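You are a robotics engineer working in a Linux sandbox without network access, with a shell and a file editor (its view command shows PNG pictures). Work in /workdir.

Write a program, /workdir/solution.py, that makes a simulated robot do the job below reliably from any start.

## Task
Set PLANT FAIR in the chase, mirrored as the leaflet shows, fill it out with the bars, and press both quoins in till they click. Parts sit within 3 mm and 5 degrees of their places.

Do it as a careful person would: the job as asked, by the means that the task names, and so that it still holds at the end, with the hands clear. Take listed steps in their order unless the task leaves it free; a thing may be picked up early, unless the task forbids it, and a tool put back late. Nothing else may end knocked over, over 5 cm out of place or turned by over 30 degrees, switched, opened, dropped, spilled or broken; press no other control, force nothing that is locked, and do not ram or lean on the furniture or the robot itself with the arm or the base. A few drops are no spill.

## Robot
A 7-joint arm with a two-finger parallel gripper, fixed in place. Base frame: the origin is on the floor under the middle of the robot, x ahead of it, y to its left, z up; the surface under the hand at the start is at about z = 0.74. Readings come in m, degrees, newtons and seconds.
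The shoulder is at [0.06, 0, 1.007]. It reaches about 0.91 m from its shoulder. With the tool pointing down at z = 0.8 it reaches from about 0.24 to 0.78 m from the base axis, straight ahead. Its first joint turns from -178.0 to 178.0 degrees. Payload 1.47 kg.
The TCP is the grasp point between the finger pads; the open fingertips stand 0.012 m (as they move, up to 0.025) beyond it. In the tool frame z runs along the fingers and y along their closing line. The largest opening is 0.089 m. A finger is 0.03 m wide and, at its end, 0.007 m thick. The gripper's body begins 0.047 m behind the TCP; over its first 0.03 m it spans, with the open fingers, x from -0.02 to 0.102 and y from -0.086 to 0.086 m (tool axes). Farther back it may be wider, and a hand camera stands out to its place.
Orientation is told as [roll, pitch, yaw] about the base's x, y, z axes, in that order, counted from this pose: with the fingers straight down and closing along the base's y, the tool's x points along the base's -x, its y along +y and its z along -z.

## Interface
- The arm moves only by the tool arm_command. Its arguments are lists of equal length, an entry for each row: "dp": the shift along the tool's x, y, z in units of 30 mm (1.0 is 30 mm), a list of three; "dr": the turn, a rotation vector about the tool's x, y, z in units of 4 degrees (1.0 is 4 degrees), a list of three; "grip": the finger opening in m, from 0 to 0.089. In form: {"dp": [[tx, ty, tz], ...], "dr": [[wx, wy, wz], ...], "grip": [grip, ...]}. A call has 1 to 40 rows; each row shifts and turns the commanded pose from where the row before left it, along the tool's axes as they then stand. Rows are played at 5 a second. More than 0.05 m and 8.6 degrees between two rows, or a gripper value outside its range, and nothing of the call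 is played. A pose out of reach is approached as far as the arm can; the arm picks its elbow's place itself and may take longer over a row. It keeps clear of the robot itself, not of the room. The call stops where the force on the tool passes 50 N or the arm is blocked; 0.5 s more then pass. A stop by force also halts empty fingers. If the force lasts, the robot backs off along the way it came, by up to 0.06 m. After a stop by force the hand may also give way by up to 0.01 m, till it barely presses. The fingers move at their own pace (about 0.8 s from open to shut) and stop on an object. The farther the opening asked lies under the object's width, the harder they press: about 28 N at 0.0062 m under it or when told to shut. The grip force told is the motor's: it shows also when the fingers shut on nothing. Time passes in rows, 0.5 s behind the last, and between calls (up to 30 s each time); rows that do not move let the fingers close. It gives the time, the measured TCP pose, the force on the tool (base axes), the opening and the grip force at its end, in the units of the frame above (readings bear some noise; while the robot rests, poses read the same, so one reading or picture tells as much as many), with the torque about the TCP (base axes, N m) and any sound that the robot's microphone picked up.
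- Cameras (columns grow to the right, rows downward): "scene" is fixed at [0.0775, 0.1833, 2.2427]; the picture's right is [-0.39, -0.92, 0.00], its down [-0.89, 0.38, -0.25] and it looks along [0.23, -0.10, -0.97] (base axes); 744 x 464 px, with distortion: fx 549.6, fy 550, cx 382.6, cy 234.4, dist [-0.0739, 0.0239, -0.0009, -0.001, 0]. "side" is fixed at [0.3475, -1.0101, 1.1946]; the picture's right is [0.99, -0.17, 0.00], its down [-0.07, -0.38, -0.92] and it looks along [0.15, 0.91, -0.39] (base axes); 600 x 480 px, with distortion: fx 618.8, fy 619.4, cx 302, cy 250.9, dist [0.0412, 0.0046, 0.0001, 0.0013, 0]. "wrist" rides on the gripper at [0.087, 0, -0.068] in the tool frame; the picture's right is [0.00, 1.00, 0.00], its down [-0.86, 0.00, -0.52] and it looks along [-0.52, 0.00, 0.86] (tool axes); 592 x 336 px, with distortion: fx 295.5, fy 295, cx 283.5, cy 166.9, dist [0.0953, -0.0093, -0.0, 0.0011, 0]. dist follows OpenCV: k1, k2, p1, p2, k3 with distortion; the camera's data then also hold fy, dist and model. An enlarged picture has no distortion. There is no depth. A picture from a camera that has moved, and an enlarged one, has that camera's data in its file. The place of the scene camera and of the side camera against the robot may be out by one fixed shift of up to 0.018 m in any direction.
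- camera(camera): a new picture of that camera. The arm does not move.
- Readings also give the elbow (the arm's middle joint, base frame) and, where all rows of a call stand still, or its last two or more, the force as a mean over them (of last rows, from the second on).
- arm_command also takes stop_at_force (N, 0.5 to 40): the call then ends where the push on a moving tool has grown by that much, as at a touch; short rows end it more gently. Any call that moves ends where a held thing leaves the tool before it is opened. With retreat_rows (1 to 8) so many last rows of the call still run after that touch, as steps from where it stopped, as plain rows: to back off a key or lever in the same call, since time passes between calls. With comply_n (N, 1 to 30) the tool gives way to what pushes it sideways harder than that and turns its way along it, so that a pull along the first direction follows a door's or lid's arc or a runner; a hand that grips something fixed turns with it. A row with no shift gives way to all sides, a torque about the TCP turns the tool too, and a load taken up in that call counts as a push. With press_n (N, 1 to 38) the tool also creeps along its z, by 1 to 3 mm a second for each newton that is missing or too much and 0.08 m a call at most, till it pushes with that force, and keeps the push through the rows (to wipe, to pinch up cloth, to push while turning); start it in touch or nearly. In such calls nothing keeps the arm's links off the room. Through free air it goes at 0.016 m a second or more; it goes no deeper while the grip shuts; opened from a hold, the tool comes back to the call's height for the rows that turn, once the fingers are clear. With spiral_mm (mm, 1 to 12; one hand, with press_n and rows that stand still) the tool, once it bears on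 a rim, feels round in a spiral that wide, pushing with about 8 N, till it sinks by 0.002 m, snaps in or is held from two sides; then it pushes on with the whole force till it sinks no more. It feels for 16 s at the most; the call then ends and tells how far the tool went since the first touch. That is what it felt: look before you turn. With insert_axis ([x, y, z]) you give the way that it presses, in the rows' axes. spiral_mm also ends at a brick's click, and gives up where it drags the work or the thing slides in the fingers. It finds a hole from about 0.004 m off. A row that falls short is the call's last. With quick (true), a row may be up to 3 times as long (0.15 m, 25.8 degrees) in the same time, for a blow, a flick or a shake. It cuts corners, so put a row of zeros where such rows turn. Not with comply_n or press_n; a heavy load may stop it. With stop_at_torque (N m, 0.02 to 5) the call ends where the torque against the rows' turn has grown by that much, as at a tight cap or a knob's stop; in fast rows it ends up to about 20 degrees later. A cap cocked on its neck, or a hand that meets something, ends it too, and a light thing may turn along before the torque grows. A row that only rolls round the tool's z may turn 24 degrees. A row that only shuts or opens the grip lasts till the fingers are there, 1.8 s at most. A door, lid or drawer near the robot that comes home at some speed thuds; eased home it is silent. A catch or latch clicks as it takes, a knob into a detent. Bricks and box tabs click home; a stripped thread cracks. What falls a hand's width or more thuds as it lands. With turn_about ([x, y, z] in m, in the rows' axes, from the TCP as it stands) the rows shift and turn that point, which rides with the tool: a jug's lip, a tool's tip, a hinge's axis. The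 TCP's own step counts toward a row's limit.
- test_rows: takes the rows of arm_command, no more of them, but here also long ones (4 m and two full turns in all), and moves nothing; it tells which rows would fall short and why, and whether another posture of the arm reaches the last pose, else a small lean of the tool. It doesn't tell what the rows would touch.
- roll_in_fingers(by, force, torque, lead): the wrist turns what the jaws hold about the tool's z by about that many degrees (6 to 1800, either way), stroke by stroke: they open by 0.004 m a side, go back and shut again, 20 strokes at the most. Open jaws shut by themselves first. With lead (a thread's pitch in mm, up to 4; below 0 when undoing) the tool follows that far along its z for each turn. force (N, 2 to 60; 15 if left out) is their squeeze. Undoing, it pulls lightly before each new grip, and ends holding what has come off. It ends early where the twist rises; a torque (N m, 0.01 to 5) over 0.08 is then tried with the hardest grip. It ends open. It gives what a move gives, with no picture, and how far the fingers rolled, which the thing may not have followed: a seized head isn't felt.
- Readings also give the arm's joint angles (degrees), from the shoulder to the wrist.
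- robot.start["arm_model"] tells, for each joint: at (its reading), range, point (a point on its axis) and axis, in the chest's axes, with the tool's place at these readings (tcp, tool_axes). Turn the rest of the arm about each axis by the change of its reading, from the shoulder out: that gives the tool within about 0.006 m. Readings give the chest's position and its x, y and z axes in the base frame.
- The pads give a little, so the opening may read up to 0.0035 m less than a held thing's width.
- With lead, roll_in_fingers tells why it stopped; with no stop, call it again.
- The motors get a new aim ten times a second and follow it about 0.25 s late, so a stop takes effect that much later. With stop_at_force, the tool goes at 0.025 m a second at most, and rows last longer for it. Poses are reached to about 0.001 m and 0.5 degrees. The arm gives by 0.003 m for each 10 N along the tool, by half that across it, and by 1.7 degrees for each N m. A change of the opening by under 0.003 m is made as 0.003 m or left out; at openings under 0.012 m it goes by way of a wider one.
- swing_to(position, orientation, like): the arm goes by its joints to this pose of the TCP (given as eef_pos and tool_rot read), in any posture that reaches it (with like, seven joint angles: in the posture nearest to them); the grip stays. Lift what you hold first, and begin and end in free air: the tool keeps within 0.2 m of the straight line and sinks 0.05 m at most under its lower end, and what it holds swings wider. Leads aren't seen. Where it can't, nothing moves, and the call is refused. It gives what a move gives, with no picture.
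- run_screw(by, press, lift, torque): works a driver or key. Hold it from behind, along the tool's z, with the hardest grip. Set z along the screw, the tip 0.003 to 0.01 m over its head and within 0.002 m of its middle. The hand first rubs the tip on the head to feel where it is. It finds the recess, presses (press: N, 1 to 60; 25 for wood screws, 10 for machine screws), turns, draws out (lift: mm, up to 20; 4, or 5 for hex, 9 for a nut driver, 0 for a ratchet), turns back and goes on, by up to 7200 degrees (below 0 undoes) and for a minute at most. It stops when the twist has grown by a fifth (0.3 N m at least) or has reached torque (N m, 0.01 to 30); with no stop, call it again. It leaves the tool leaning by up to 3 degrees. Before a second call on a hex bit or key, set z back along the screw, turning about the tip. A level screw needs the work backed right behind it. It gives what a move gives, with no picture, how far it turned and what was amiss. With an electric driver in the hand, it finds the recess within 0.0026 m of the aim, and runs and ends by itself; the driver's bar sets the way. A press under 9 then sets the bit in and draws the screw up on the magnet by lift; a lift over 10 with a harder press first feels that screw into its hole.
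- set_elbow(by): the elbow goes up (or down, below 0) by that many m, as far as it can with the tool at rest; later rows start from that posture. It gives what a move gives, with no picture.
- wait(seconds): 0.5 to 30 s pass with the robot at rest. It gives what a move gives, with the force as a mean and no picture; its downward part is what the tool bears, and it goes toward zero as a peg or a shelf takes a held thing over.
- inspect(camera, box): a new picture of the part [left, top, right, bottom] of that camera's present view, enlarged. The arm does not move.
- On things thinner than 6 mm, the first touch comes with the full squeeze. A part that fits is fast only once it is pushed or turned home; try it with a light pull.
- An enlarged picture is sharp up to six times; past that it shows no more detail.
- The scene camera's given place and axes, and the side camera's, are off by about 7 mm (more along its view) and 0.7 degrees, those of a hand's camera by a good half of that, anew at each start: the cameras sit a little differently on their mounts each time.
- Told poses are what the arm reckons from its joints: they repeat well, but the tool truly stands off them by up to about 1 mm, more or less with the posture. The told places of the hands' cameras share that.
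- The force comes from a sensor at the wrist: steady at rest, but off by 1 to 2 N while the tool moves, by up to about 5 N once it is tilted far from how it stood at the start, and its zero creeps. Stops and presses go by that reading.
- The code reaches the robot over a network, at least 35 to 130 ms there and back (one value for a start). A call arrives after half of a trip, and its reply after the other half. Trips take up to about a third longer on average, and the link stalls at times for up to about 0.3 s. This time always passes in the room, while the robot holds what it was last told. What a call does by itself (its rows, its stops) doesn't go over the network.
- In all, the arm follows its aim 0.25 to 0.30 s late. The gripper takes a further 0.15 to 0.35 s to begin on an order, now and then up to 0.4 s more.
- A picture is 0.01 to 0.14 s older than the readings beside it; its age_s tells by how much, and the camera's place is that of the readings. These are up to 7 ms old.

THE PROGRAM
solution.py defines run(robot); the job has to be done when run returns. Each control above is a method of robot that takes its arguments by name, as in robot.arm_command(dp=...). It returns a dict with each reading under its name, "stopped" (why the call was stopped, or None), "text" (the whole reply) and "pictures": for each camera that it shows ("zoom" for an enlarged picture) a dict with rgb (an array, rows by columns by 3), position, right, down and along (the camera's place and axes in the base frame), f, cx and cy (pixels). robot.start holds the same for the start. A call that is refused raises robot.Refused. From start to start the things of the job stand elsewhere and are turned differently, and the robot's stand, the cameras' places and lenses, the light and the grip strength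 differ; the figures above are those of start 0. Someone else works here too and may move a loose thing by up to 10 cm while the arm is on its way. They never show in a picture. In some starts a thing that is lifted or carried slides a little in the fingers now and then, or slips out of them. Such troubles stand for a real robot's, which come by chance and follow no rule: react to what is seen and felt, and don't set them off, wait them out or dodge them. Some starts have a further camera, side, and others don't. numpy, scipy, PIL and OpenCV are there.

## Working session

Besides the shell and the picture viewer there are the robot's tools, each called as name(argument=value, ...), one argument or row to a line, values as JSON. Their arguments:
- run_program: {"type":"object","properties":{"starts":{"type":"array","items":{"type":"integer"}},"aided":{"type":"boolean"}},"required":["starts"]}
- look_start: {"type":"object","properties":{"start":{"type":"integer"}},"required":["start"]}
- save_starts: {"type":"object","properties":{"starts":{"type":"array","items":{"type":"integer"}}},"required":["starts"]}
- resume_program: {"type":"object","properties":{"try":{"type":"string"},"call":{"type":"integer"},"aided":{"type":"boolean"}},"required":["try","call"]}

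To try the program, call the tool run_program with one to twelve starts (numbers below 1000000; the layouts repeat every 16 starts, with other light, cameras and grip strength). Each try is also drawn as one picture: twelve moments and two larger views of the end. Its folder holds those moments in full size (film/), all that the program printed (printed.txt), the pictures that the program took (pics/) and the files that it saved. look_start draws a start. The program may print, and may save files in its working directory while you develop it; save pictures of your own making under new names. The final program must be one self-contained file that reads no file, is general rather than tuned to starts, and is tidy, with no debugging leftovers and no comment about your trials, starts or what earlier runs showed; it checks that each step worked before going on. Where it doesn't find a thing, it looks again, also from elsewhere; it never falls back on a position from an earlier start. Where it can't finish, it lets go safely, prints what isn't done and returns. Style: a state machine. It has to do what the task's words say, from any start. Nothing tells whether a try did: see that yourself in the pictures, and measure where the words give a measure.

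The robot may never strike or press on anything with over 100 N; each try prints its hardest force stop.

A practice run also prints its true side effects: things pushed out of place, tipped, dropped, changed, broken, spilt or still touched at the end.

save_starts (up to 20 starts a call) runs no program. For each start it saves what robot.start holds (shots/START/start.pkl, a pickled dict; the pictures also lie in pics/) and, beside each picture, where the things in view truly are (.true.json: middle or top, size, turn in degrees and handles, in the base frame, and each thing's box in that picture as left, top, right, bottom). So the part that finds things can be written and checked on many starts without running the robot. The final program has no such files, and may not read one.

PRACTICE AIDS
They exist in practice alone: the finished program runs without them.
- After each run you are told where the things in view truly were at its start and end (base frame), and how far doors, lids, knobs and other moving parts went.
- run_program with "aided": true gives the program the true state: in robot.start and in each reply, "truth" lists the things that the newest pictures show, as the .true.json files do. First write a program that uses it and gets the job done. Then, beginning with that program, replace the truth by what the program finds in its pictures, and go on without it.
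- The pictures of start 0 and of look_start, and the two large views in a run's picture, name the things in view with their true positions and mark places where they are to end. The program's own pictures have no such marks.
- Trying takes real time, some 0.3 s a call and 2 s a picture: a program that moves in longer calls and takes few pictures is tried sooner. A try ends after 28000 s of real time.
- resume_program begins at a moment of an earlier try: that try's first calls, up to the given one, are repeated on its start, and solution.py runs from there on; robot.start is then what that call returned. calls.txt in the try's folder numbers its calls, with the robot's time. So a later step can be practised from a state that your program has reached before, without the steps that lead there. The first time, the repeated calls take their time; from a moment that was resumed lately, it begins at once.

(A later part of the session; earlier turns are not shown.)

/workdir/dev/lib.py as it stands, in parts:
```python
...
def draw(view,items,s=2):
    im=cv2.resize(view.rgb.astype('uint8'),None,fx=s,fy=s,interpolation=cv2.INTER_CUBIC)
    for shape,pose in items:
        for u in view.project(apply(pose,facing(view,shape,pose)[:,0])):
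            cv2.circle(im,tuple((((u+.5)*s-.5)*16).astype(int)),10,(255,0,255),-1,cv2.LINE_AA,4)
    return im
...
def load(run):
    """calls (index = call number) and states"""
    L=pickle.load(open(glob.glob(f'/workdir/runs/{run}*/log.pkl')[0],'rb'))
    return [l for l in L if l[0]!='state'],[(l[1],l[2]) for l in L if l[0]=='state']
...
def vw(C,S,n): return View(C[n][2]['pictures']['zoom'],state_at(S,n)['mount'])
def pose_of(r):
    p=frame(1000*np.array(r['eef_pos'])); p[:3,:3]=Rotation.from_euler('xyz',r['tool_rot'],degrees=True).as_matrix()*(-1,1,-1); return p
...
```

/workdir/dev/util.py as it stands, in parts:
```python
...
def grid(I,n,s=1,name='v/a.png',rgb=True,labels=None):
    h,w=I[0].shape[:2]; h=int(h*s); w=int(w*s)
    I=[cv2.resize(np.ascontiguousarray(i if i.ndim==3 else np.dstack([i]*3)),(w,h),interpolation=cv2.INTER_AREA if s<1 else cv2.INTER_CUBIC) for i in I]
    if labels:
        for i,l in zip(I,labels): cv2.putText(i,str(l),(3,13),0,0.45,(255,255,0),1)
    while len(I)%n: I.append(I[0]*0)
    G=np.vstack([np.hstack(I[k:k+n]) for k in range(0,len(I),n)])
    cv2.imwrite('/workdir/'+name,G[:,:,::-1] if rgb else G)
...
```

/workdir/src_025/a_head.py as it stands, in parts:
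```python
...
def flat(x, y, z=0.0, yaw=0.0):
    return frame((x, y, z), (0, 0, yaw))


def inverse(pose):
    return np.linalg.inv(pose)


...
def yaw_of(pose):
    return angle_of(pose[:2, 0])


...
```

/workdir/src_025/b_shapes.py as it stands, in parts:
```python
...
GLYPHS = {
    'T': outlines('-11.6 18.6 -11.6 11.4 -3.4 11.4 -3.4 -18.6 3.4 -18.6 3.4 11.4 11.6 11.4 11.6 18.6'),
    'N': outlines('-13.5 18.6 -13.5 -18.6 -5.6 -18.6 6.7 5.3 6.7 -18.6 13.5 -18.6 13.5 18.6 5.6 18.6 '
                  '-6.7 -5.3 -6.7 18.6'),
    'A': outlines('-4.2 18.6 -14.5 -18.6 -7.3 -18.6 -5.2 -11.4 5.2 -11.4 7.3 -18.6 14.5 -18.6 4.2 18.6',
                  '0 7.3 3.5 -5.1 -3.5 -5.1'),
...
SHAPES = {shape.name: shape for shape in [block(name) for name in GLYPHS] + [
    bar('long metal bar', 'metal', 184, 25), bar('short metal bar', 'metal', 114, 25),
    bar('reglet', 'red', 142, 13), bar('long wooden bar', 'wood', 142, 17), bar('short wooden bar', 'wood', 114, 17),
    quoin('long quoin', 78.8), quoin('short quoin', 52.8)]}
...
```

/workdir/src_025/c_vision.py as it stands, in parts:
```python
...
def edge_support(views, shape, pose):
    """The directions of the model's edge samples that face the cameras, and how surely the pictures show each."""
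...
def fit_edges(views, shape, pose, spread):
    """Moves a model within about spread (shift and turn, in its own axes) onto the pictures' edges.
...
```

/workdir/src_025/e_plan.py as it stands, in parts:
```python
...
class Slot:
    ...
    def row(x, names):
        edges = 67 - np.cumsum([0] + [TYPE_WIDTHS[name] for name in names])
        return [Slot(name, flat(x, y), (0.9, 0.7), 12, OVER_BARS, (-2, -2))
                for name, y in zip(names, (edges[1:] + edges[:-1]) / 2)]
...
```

View /workdir/v/a.png

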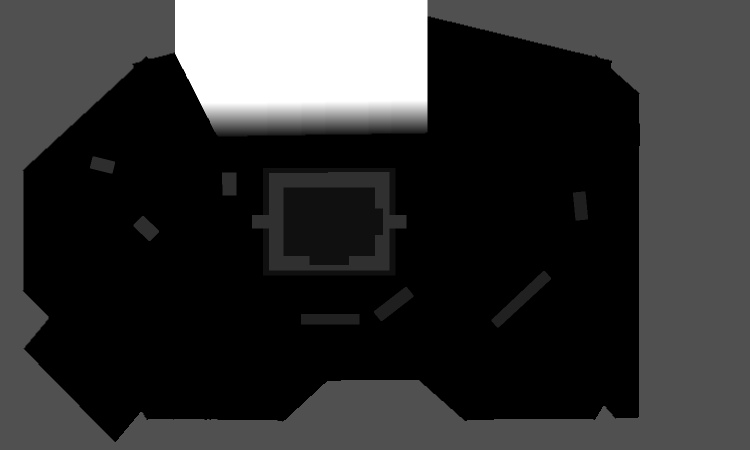

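View /workdir/runs/025_start12/film.png

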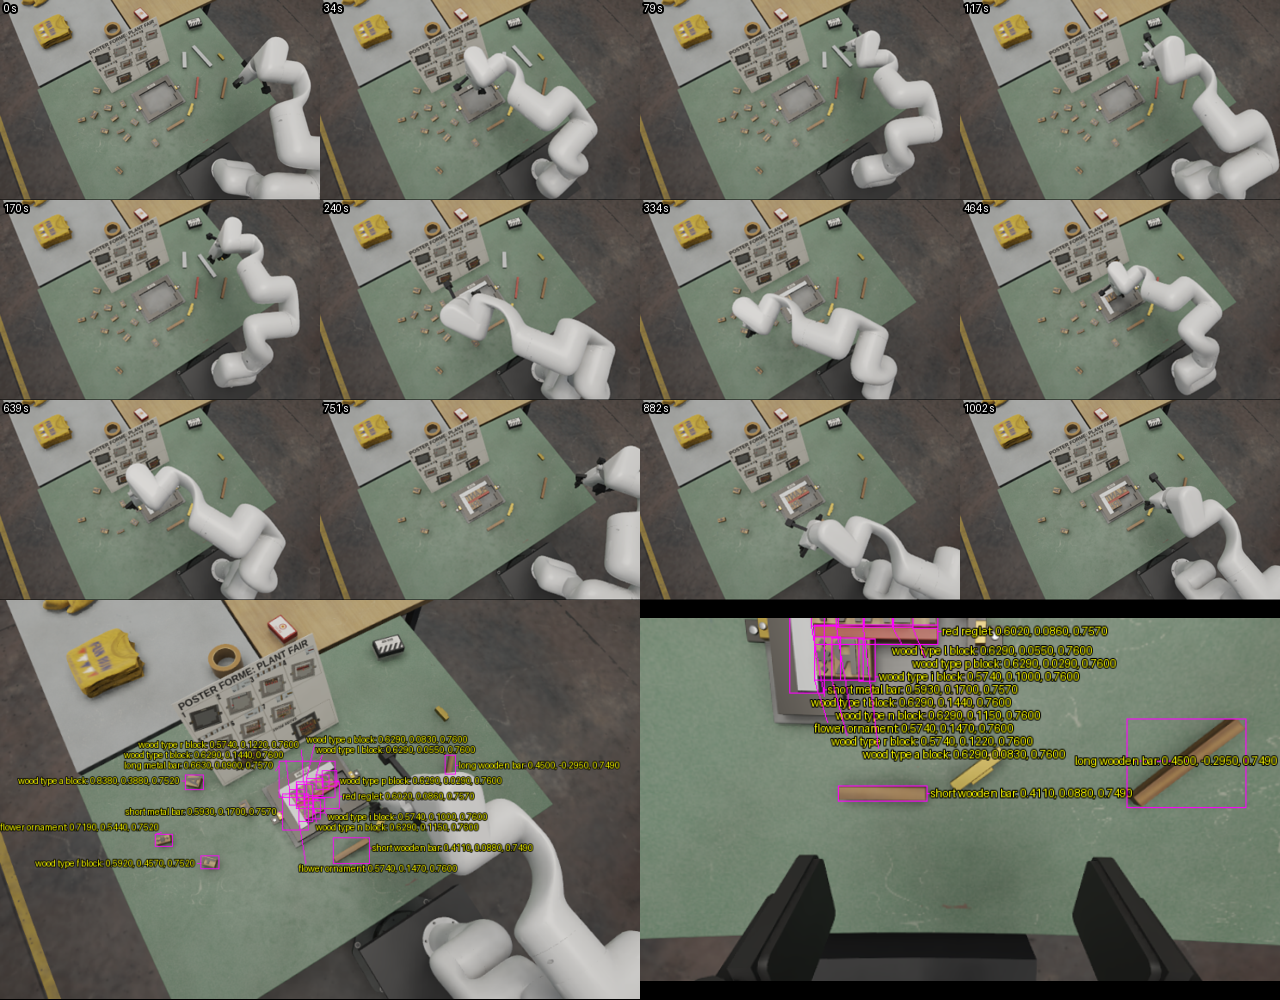

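```bash
cd /workdir && cat > /tmp/t.py <<'EOF'
exec(open('/workdir/dev/lib.py').read())
import glob
for d in sorted(glob.glob('runs/02[045]_start*')):
    C,S=load(d[5:])
    f=[s['fixtures'] for _,s in S if s.get('fixtures') is not None]
    if not f: continue
    thing=f[0]>60; front=np.where(thing.any(0),(f[0]>0)[300:].argmax(0)+300,-1); cols=np.where(front>0)[0]
    fr=front[cols]*2+150; med=np.median(fr); e=cols[fr<med+25]
    print(d,'front',med,'y',e.min()*2-750,e.max()*2-750,'slope %.3f'%np.polyfit(e[15:-15]*2,front[e[15:-15]]*2,1)[0],'all',cols.min()*2-750,cols.max()*2-750)
C,S=load('025_start12')
ims=[]
for k,(name,st) in enumerate(S):
    if name=='pick' and st['grasp'][0]=='set' and 'bar' in st['grasp'][1]:
        v=vw(C,S,st['call']+2); p=pose_of(C[st['call']+1][2])@inverse(st['grasp'][4]); ims.append(draw(v,[(SHAPES[st['grasp'][1]],p)],1))
grid(ims[:3],3,0.9)
EOF
python3 /tmp/t.py; grep -h gripped runs/02[45]*/trace.txt | awk '{print $3}' | sort -n | head -20 | tr '\n' ' '; echo;  grep -h "  seen" runs/02[45]*/trace.txt | awk '{print $2}' | sort -n | head -20 | tr '\n' ' '; echo; grep -h "  held" runs/02[45]*/trace.txt | sort -k2 | head -14
```

```text
runs/020_start21 front 802.0 y -254 160 slope -0.131 all -282 180
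runs/020_start22 front 804.0 y -328 98 slope -0.026 all -380 102
runs/020_start23 front 800.0 y -236 184 slope -0.106 all -256 204
runs/020_start24 front 812.0 y -278 146 slope -0.009 all -318 148
runs/024_start10 front 824.0 y -272 148 slope -0.043 all -302 156
runs/024_start11 front 806.0 y -268 156 slope 0.007 all -308 156
runs/024_start8 front 812.0 y -278 144 slope -0.010 all -318 146
runs/024_start9 front 794.0 y -228 194 slope -0.028 all -254 210
runs/025_start12 front 782.0 y -104 326 slope -0.017 all -104 396
runs/025_start13 front 790.0 y -158 198 slope -0.214 all -230 242
runs/025_start14 front 806.0 y -44 384 slope -0.035 all -44 442
runs/025_start15 front 814.0 y -212 210 slope -0.014 all -230 230
0.38 0.4 0.54 0.58 0.64 0.66 0.67 0.69 0.7 0.7 0.71 0.73 0.74 0.75 0.75 0.75 0.75 0.76 0.76 0.76 
0.62 0.63 0.66 0.71 0.72 0.73 0.73 0.74 0.75 0.75 0.76 0.76 0.77 0.77 0.77 0.78 0.8 0.81 0.81 0.82 
  held [0.28 0.66 0.81] 2 [ 0.17 -0.66 -5.13] [-1.72  0.    0.  ] 42.0
  held [0.33 0.5  0.77] 2 [ 0.05 -1.18 -4.94] [-4.24  0.    0.  ] 42.0
  held [0.4  0.75 0.77] 1 [ 0.14  0.13 -2.12] [0. 0. 0.] 42.0
  held [0.63 0.63 0.78] 0 [-0.21  0.36  0.19] [-0. -0. -0.] 24.8
  held [0.63 0.65 0.7 ] 0 [ 0.   -0.45  0.31] [-0.  0. -0.] 24.8
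  held [0.64 0.63 0.64] 0 [-0.5  -0.21  0.12] [ 0. -0.  0.] 42.0
  held [0.65 0.66 0.67] 0 [-0.38  0.43  0.27] [ 0.  0. -0.] 24.8
  held [0.66 0.66 0.75] 0 [ 0.45  0.24 -0.31] [ 0. -0.  0.] 16.8
  held [0.69 0.69 0.71] [ 0.08  0.04 -0.02] [ 0. -0. -0.] 24.8
  held [0.69 0.7  0.74] 0 [0.44 0.47 0.45] [-0.  0.  0.] 16.0
  held [0.7  0.69 0.7 ] 0 [-0.19 -0.14  0.29] [ 0. -0.  0.] 42.4
  held [0.7  0.69 0.8 ] [-0.03 -0.19  0.22] [-0. -0. -0.] 24.7
  held [0.7  0.7  0.71] [-0.11 -0.44 -0.01] [-0.  0.  0.] 16.0
  held [0.7  0.7  0.85] [-0.2   0.1   0.37] [-0.  0. -0.] 24.8
```

View /workdir/v/a.png

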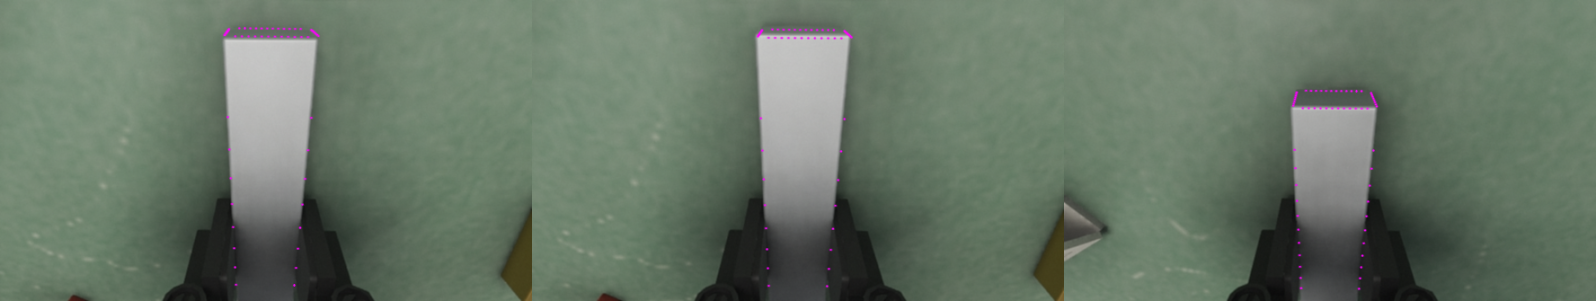

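```bash
cd /workdir && grep -B4 -A2 "gripped 0.[0-9]* 0.\(38\|4 \|58\)" runs/02[45]*/trace.txt | cut -c1-150
```

```text
runs/025_start14/trace.txt-  seen 0.95 [-0.02 -0.07  0.  ] -0.16
runs/025_start14/trace.txt-# choose call 304 t 551.5
runs/025_start14/trace.txt-reglet set [533.74 -10.64 768.09 -31.32   0.     0.  ] 24.6 3.0
runs/025_start14/trace.txt-  grip 12.7 12.6 [ 0.04  0.12 -0.41] [0.0, 0.0, 0.2]
runs/025_start14/trace.txt:  gripped 0.61 0.58 [ 0.51 -0.06  0.  ]
runs/025_start14/trace.txt-  held [0.81 0.82 0.83] 0 [0.26 0.13 0.18] [-0.  0.  0.] 12.7
runs/025_start14/trace.txt-  down True 0.4 [-17.42  -1.58   0.9 ] [-0.    0.2   0.13] [0.1, 0.1, -0.1]
--
runs/025_start15/trace.txt-  located None [  13.33 -359.78   -8.1 ] -177.2 0.0
runs/025_start15/trace.txt-# choose call 251 t 434.0
runs/025_start15/trace.txt-reglet set [642.16 -29.88 767.99  32.69   0.     0.  ] 24.6 3.0
runs/025_start15/trace.txt-  grip 12.8 12.6 [-0.97 -0.1   0.29] [0.0, 0.5, 1.0]
runs/025_start15/trace.txt:  gripped 0.62 0.38 [ 0.32 -0.19  0.  ]
runs/025_start15/trace.txt-  aside [640.   -30.   767.99  33.03   0.     0.  ] [ 614.65 -319.65  740.11] [-0.1  0.1  3.1]
runs/025_start15/trace.txt-# relocate call 263 t 456.5
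--
runs/025_start15/trace.txt-  located None [  11.91 -359.91   -8.1 ] -176.91 0.0
runs/025_start15/trace.txt-# choose call 269 t 464.5
runs/025_start15/trace.txt-reglet set [641.   -29.96 767.99  33.05   0.     0.  ] 24.6 3.0
runs/025_start15/trace.txt-  grip 12.8 12.6 [-0.32 -0.89  0.09] [0.3, 0.2, 0.7]
runs/025_start15/trace.txt:  gripped 0.64 0.4 [-0.63 -0.54  0.  ]
runs/025_start15/trace.txt-  aside [640.   -30.   767.99  32.99   0.     0.  ] [ 614.4  -320.5   740.01] [0.  0.  3.1]
runs/025_start15/trace.txt-# relocate call 281 t 488.1
```

```bash
cd /workdir && cat > dev/t32.py <<'EOF'
exec(open('/workdir/dev/lib.py').read())
R={}
for d in sorted(glob.glob('/workdir/runs/02[45]_start*')):
    C,S=load(d.split('/')[-1])
    for k,(name,st) in enumerate(S):
        if name=='pick' and st['grasp'][0]=='set' and C[st['call']+2][0]=='inspect':
            _,nm,up,pp,hold=st['grasp']; shape=SHAPES[nm]; v=vw(C,S,st['call']+2); P=pose_of(C[st['call']+1][2]); held=inverse(hold)
            e=P@held; e=flat(*e[:2,3],pp[2,3],yaw_of(e)); across=np.abs(held[1,:2])>0.7; row=[]
            for off in (0,8,-8,20):
                seen,score=fit_edges([v],shape,e@flat(*(off*~across)),(*np.where(across,0.3,1.5),0,0,0,0))
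                dirs,sup=edge_support([v],shape,seen); g=np.abs(dirs[:,:2]@across)>0.7
                row.append(sup[g].mean() if g.sum()>3 and (off==0 or np.linalg.norm((seen-e)[:3,3])>3) else 0)
            R.setdefault('type' if nm in GLYPHS else nm,[]).append(row)
for k,v in R.items(): v=np.array(v); print(k,len(v),'true',np.sort(v[:,0])[:4],'decoy',np.sort(v[:,1:].ravel())[-4:],np.median(v[:,1:]))
EOF
python3 dev/t32.py
```

```text
long metal bar 10 true [0.54 0.64 0.66 0.87] decoy [0.17 0.48 0.49 0.49] 0.0
short metal bar 8 true [0.67 0.69 0.7  0.71] decoy [0.5  0.51 0.52 0.52] 0.3831282144140763
type 99 true [0.73 0.74 0.75 0.75] decoy [0.67 0.67 0.68 0.8 ] 0.3959205477774419
reglet 10 true [0.38 0.4  0.58 0.82] decoy [0.5  0.5  0.53 0.61] 0.0657290256737421
long wooden bar 6 true [0.88 0.94 0.94 0.94] decoy [0.54 0.56 0.56 0.59] 0.11888567366986535
short wooden bar 6 true [0.95 0.96 0.97 0.97] decoy [0.54 0.56 0.57 0.6 ] 0.5104992920532823
long quoin 6 true [0.76 0.81 0.88 0.89] decoy [0.4  0.41 0.43 0.47] 0.3424925548185048
short quoin 5 true [0.87 0.89 0.9  0.92] decoy [0.47 0.51 0.56 0.63] 0.4269563810064875
```

```bash
cd /workdir && sed -i 's/shape=SHAPES\[nm\];/shape=SHAPES[nm].from_above();/; s/row.append(sup/D.setdefault("type" if nm in GLYPHS else nm,[]).append((inverse(e)@seen)[:2,3]@~across) if off==0 else 0; row.append(sup/; s/^R={}/R={};D={}/; s/np.median(v\[:,1:\]))/np.mean(D[k]).round(2),np.std(D[k]).round(2))/' dev/t32.py && python3 dev/t32.py; cat > /tmp/t.py <<'EOF'
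exec(open('/workdir/dev/lib.py').read())
C,S=load('025_start15')
ims=[]
for k,(name,st) in enumerate(S):
    if name=='pick' and st['grasp'][0]=='set' and 'reglet' in st['grasp'][1]:
        v=vw(C,S,st['call']+2); p=pose_of(C[st['call']+1][2])@inverse(st['grasp'][4]); ims.append(draw(v,[(SHAPES[st['grasp'][1]],p)],3)[:500,600:1200])
grid(ims[:3],3,0.8)
EOF
python3 /tmp/t.py
```

```text
long metal bar 10 true [0.94 0.95 0.95 0.95] decoy [0.04 0.06 0.08 0.16] -0.12 0.61
short metal bar 8 true [0.97 0.97 0.98 0.98] decoy [0.67 0.68 0.81 0.82] -0.01 0.44
type 99 true [0.68 0.69 0.73 0.74] decoy [0.73 0.74 0.74 0.78] 0.09 0.59
reglet 10 true [0.95 0.95 0.95 0.96] decoy [0.42 0.43 0.95 0.96] 0.07 0.47
long wooden bar 6 true [0.94 0.95 0.95 0.96] decoy [0.33 0.85 0.92 0.93] 0.15 1.33
short wooden bar 6 true [0.96 0.96 0.97 0.98] decoy [0.97 0.98 0.98 0.99] 0.33 0.54
long quoin 6 true [0.78 0.86 0.87 0.88] decoy [0.49 0.49 0.49 0.58] -0.41 0.53
short quoin 5 true [0.85 0.88 0.9  0.91] decoy [0.55 0.59 0.63 0.73] -0.01 0.56
```

```bash
cd /workdir && wc -l src/*.py && cat build.sh
```

```text
   64 src/a_head.py
  157 src/b_shapes.py
  533 src/c_vision.py
  159 src/d_arm.py
  268 src/e_plan.py
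  452 src/f_job.py
   38 src/z_dev.py
 1671 total
#!/bin/sh
cd /workdir && cat src/[a-z]_*.py > solution.py && python3 -c "import ast;ast.parse(open('solution.py').read())" && wc -l solution.py
```

```bash
cd /workdir && cat src/a_head.py src/b_shapes.py
```

```text
"""Sets the forme PLANT FAIR in the chase and locks it up with the two quoins.

Lengths are in mm and angles in degrees; a pose is a 4 x 4 matrix in the robot's base frame.
"""
import functools
import itertools
from dataclasses import dataclass, field, replace

import cv2
import numpy as np
from scipy.optimize import least_squares
from scipy.spatial.transform import Rotation


# ---------------------------------------------------------------------------------- geometry

def frame(shift=(0, 0, 0), turn=(0, 0, 0)):
    """The pose with this shift and this rotation vector."""
    pose = np.eye(4)
    pose[:3, :3] = cv2.Rodrigues(np.radians(np.array(turn, float)))[0]
    pose[:3, 3] = shift
    return pose


def flat(x, y, z=0.0, yaw=0.0):
    return frame((x, y, z), (0, 0, yaw))


def inverse(pose):
    return np.linalg.inv(pose)


def apply(pose, points):
    return np.asarray(points, float) @ pose[:3, :3].T + pose[:3, 3]


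def turn_of(pose):
    return Rotation.from_matrix(pose[:3, :3]).as_rotvec(degrees=True)


def angle_of(vector):
    return np.degrees(np.arctan2(vector[1], vector[0]))


def yaw_of(pose):
    return angle_of(pose[:2, 0])


def heading(angle):
    return np.array([np.cos(np.radians(angle)), np.sin(np.radians(angle)), 0.0])


def wrap(angle, period=360):
    return (angle + period / 2) % period - period / 2


def rectangle(x0, x1, y0, y1):
    return np.array([(x0, y0), (x1, y0), (x1, y1), (x0, y1)], float)


def corners(low, high):
    return np.array(list(itertools.product(*zip(low, high))), float)


# ------------------------------------------------------------------------------------ shapes

UP = np.array([0.0, 0.0, 1.0])


def rim(outline, z, upper, spacing):
    """Edge samples along an outline that has the material on its left.

    A sample holds a point, the edge's direction and the normals of the faces that show it.
    """
    samples = []
    for a, b in zip(outline, np.roll(outline, -1, axis=0)):
        length = np.linalg.norm(b - a)
        along = np.append(b - a, 0) / length
        out = np.cross(along, UP)
        count = int(np.clip(length / spacing, 1, 14))
        for t in (np.arange(count) + 1) / (count + 1):
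            samples.append([np.append(a + t * (b - a), z), along, out, UP if upper else out])
    return np.array(samples)


def box_edges(low, high):
    samples = []
    for along, u, v in ((0, 1, 2), (1, 2, 0), (2, 0, 1)):
        count = int(np.clip((high[along] - low[along]) / 2, 4, 14))
        for su, sv, t in itertools.product((0, 1), (0, 1), np.linspace(0.12, 0.88, count)):
            share = np.empty(3)
            share[[along, u, v]] = t, su, sv
            axes = np.eye(3)
            samples.append([low + share * (high - low), axes[along], axes[u] * (2 * su - 1), axes[v] * (2 * sv - 1)])
    return np.array(samples)


def outlines(*texts):
    return [np.array(text.split(), float).reshape(-1, 2) for text in texts]


def flower():
    petal = ((-30, 5.6), (-17, 7.5), (-7, 8.8), (7, 8.8), (17, 7.5))
    bloom = np.array([r * heading(30 + 60 * k + a)[:2] for k in range(6) for a, r in petal])
    diamond = np.array([(4.1, 0), (0, 4.5), (-4.1, 0), (0, -4.5)])
    return [bloom, diamond + (0, 13.95), diamond - (0, 13.95)]


# The mirrored faces of the type, upright, as (right, up); counters run clockwise.
GLYPHS = {
    'T': outlines('-11.6 18.6 -11.6 11.4 -3.4 11.4 -3.4 -18.6 3.4 -18.6 3.4 11.4 11.6 11.4 11.6 18.6'),
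    'N': outlines('-13.5 18.6 -13.5 -18.6 -5.6 -18.6 6.7 5.3 6.7 -18.6 13.5 -18.6 13.5 18.6 5.6 18.6 '
                  '-6.7 -5.3 -6.7 18.6'),
    'A': outlines('-4.2 18.6 -14.5 -18.6 -7.3 -18.6 -5.2 -11.4 5.2 -11.4 7.3 -18.6 14.5 -18.6 4.2 18.6',
                  '0 7.3 3.5 -5.1 -3.5 -5.1'),
    'L': outlines('9.5 18.6 2.7 18.6 2.7 -11.6 -9.5 -11.6 -9.5 -18.6 9.5 -18.6'),
    'P': outlines('12 18.6 -2 18.6 -7.5 16.8 -11 12.6 -12 7 -11 1.4 -7.5 -2.8 -2 -4.5 5.2 -4.5 5.2 -18.6 12 -18.6',
                  '5.2 11.7 5.2 2.4 -2.6 2.4 -5.2 5 -5.2 9.1 -2.6 11.7'),
    'R': outlines('12.6 18.6 -2.5 18.6 -8.2 16.8 -11.6 12.6 -12.6 7 -11.7 1.6 -9 -2.4 -5.3 -4.4 -12.3 -18.6 '
                  '-5.1 -18.6 2.1 -4.5 5.6 -4.5 5.6 -18.6 12.6 -18.6',
                  '5.6 11.8 5.6 2.4 -3.2 2.4 -5.8 5 -5.8 9.2 -3.2 11.8'),
    'I': outlines('-3.7 18.6 -3.7 -18.6 3.7 -18.6 3.7 18.6'),
    'F': outlines('10.1 18.6 -10.1 18.6 -10.1 11.6 3.2 11.6 3.2 3.2 -6.9 3.2 -6.9 -3.7 3.2 -3.7 3.2 -18.6 10.1 -18.6'),
    'E': outlines('10.5 18.6 -10.5 18.6 -10.5 11.6 3.6 11.6 3.6 3.4 -7.3 3.4 -7.3 -3.4 3.6 -3.4 3.6 -11.6 '
                  '-10.5 -11.6 -10.5 -18.6 10.5 -18.6'),
    'flower': flower(),
}
TYPE_WIDTHS = {'T': 27, 'N': 31, 'A': 33, 'L': 23, 'P': 28, 'R': 29, 'I': 14, 'F': 24, 'E': 25, 'flower': 21}
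TYPE_LENGTH, TYPE_BODY, TYPE_HIGH = 42, 20.0, 23.3
BAR_HIGH, QUOIN_HIGH = 16.8, 21.0
PLAY = 0.4          # a part is this much smaller than its cell in the forme


@dataclass(eq=False)
class Shape:
    """A part as it rests: z points up from the middle of its foot."""
    name: str
    colour: str
    boxes: np.ndarray           # lowest and highest corner of the body, which the fingers hold, and of what is on it
    edges: np.ndarray
    solid: int = 1              # so many of the boxes hide what is behind them
    two_way: bool = True        # the same after half a turn
    upright: np.ndarray = None  # the next quarter turn toward its foot, if it has fallen over

    def __post_init__(self):
        self.size, self.middle = np.ptp(self.boxes[0], axis=0), self.boxes[0].mean(axis=0)
        self.extent = np.array([self.boxes[:, 0].min(axis=0), self.boxes[:, 1].max(axis=0)])

    def toppled(self, turn):
        """The same part after this turn off its foot."""
        pose = frame(turn=turn)
        pose[:3, 3] = -apply(pose, self.middle) * (1, 1, 0) - apply(pose, self.extent)[:, 2].min() * UP
        edges = self.edges @ pose[:3, :3].T
        edges[:, 0] += pose[:3, 3]
        return replace(self, boxes=np.sort(apply(pose, self.boxes), axis=1), edges=edges, two_way=False,
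                       upright=-90 * np.sign(turn))

    def from_above(self):
        """Only what shows of it between its neighbours in the chase."""
        return replace(self, edges=self.edges[self.edges[:, 0, 2] > self.size[2] - 0.1])


def box(length, width, z0, z1):
    return np.array([(-length / 2, -width / 2, z0), (length / 2, width / 2, z1)])


def block(name):
    length, width = TYPE_LENGTH - PLAY, TYPE_WIDTHS[name] - PLAY
    body, face = box(length, width, 0, TYPE_BODY), box(length - 4.4, width - 4, TYPE_BODY, TYPE_HIGH)
    edges = [rim(outline[:, ::-1] * (1, -1), z, z == TYPE_HIGH, 2.5) for outline in GLYPHS[name] for z in face[:, 2]]
    return Shape(name, 'wood', np.array([body, face]), np.concatenate([box_edges(*body)] + edges),
                 two_way=name in ('N', 'I', 'flower'))


def bar(name, colour, length, width):
    body = box(length - PLAY, width - PLAY, 0, BAR_HIGH)
    return Shape(name, colour, body[None], box_edges(*body))


def quoin(name, length):
    boxes = np.array([box(length, 15.8, 0, 15.9), box(33, 11, 15.9, QUOIN_HIGH)])
    return Shape(name, 'brass', boxes, np.concatenate([box_edges(*each) for each in boxes]), solid=2)


def oddment(length, width):
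    """Something small that wasn't recognised."""
    return Shape('oddment', '', box(length, width, 0, 40)[None], None)


SHAPES = {shape.name: shape for shape in [block(name) for name in GLYPHS] + [
    bar('long metal bar', 'metal', 184, 25), bar('short metal bar', 'metal', 114, 25),
    bar('reglet', 'red', 142, 13), bar('long wooden bar', 'wood', 142, 17), bar('short wooden bar', 'wood', 114, 17),
    quoin('long quoin', 78.8), quoin('short quoin', 52.8)]}


def resting(shape):
    """The ways in which a part can lie that can be told apart."""
    turns = {'brass': [(90, 0, 0), (180, 0, 0)], 'metal': [(90, 0, 0)], 'red': [(90, 0, 0)], 'wood': []}[shape.colour]
    if shape.name in GLYPHS:
        turns = [(90, 0, 0), (-90, 0, 0), (180, 0, 0), (0, 90, 0), (0, -90, 0)]
    return [shape] + [shape.toppled(turn) for turn in turns]


RESTING = {name: resting(shape) for name, shape in SHAPES.items()}

# The chase: x points to its head and y to its left, from the middle of its bed.
HEAD, SIDE, WALL, NOTCH, FOOT_NOTCH, SIDE_NOTCH = 70.15, 92.63, 26.05, 17.0, 40.4, 27.4
BED_HIGH, WALL_HIGH = 8.1, 16.1
OPENING = np.array([
    (HEAD, SIDE), (HEAD, -SIDE), (SIDE_NOTCH, -SIDE), (SIDE_NOTCH, -SIDE - NOTCH), (-SIDE_NOTCH, -SIDE - NOTCH),
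    (-SIDE_NOTCH, -SIDE), (-HEAD, -SIDE), (-HEAD, -FOOT_NOTCH), (-HEAD - NOTCH, -FOOT_NOTCH),
    (-HEAD - NOTCH, FOOT_NOTCH), (-HEAD, FOOT_NOTCH), (-HEAD, SIDE)])
OUTSIDE = rectangle(-HEAD - WALL, HEAD + WALL, -SIDE - WALL, SIDE + WALL)
PLATE, CLAMPS = rectangle(-105, 105, -131, 131), rectangle(-12, 12, -152, 152)
LABEL = rectangle(76.2, 90.6, -25.15, 25.15)
CHASE = Shape('chase', 'metal', box(*np.ptp(PLATE, axis=0), -BED_HIGH, WALL_HIGH)[None], solid=0, edges=np.concatenate(
    [rim(outline, z, z > 0, 5) for outline in (OPENING, OUTSIDE) for z in (0, WALL_HIGH)]
    + [rim(LABEL, WALL_HIGH, True, 3)]))
LEAFLET_SLOPE = 1.75
```

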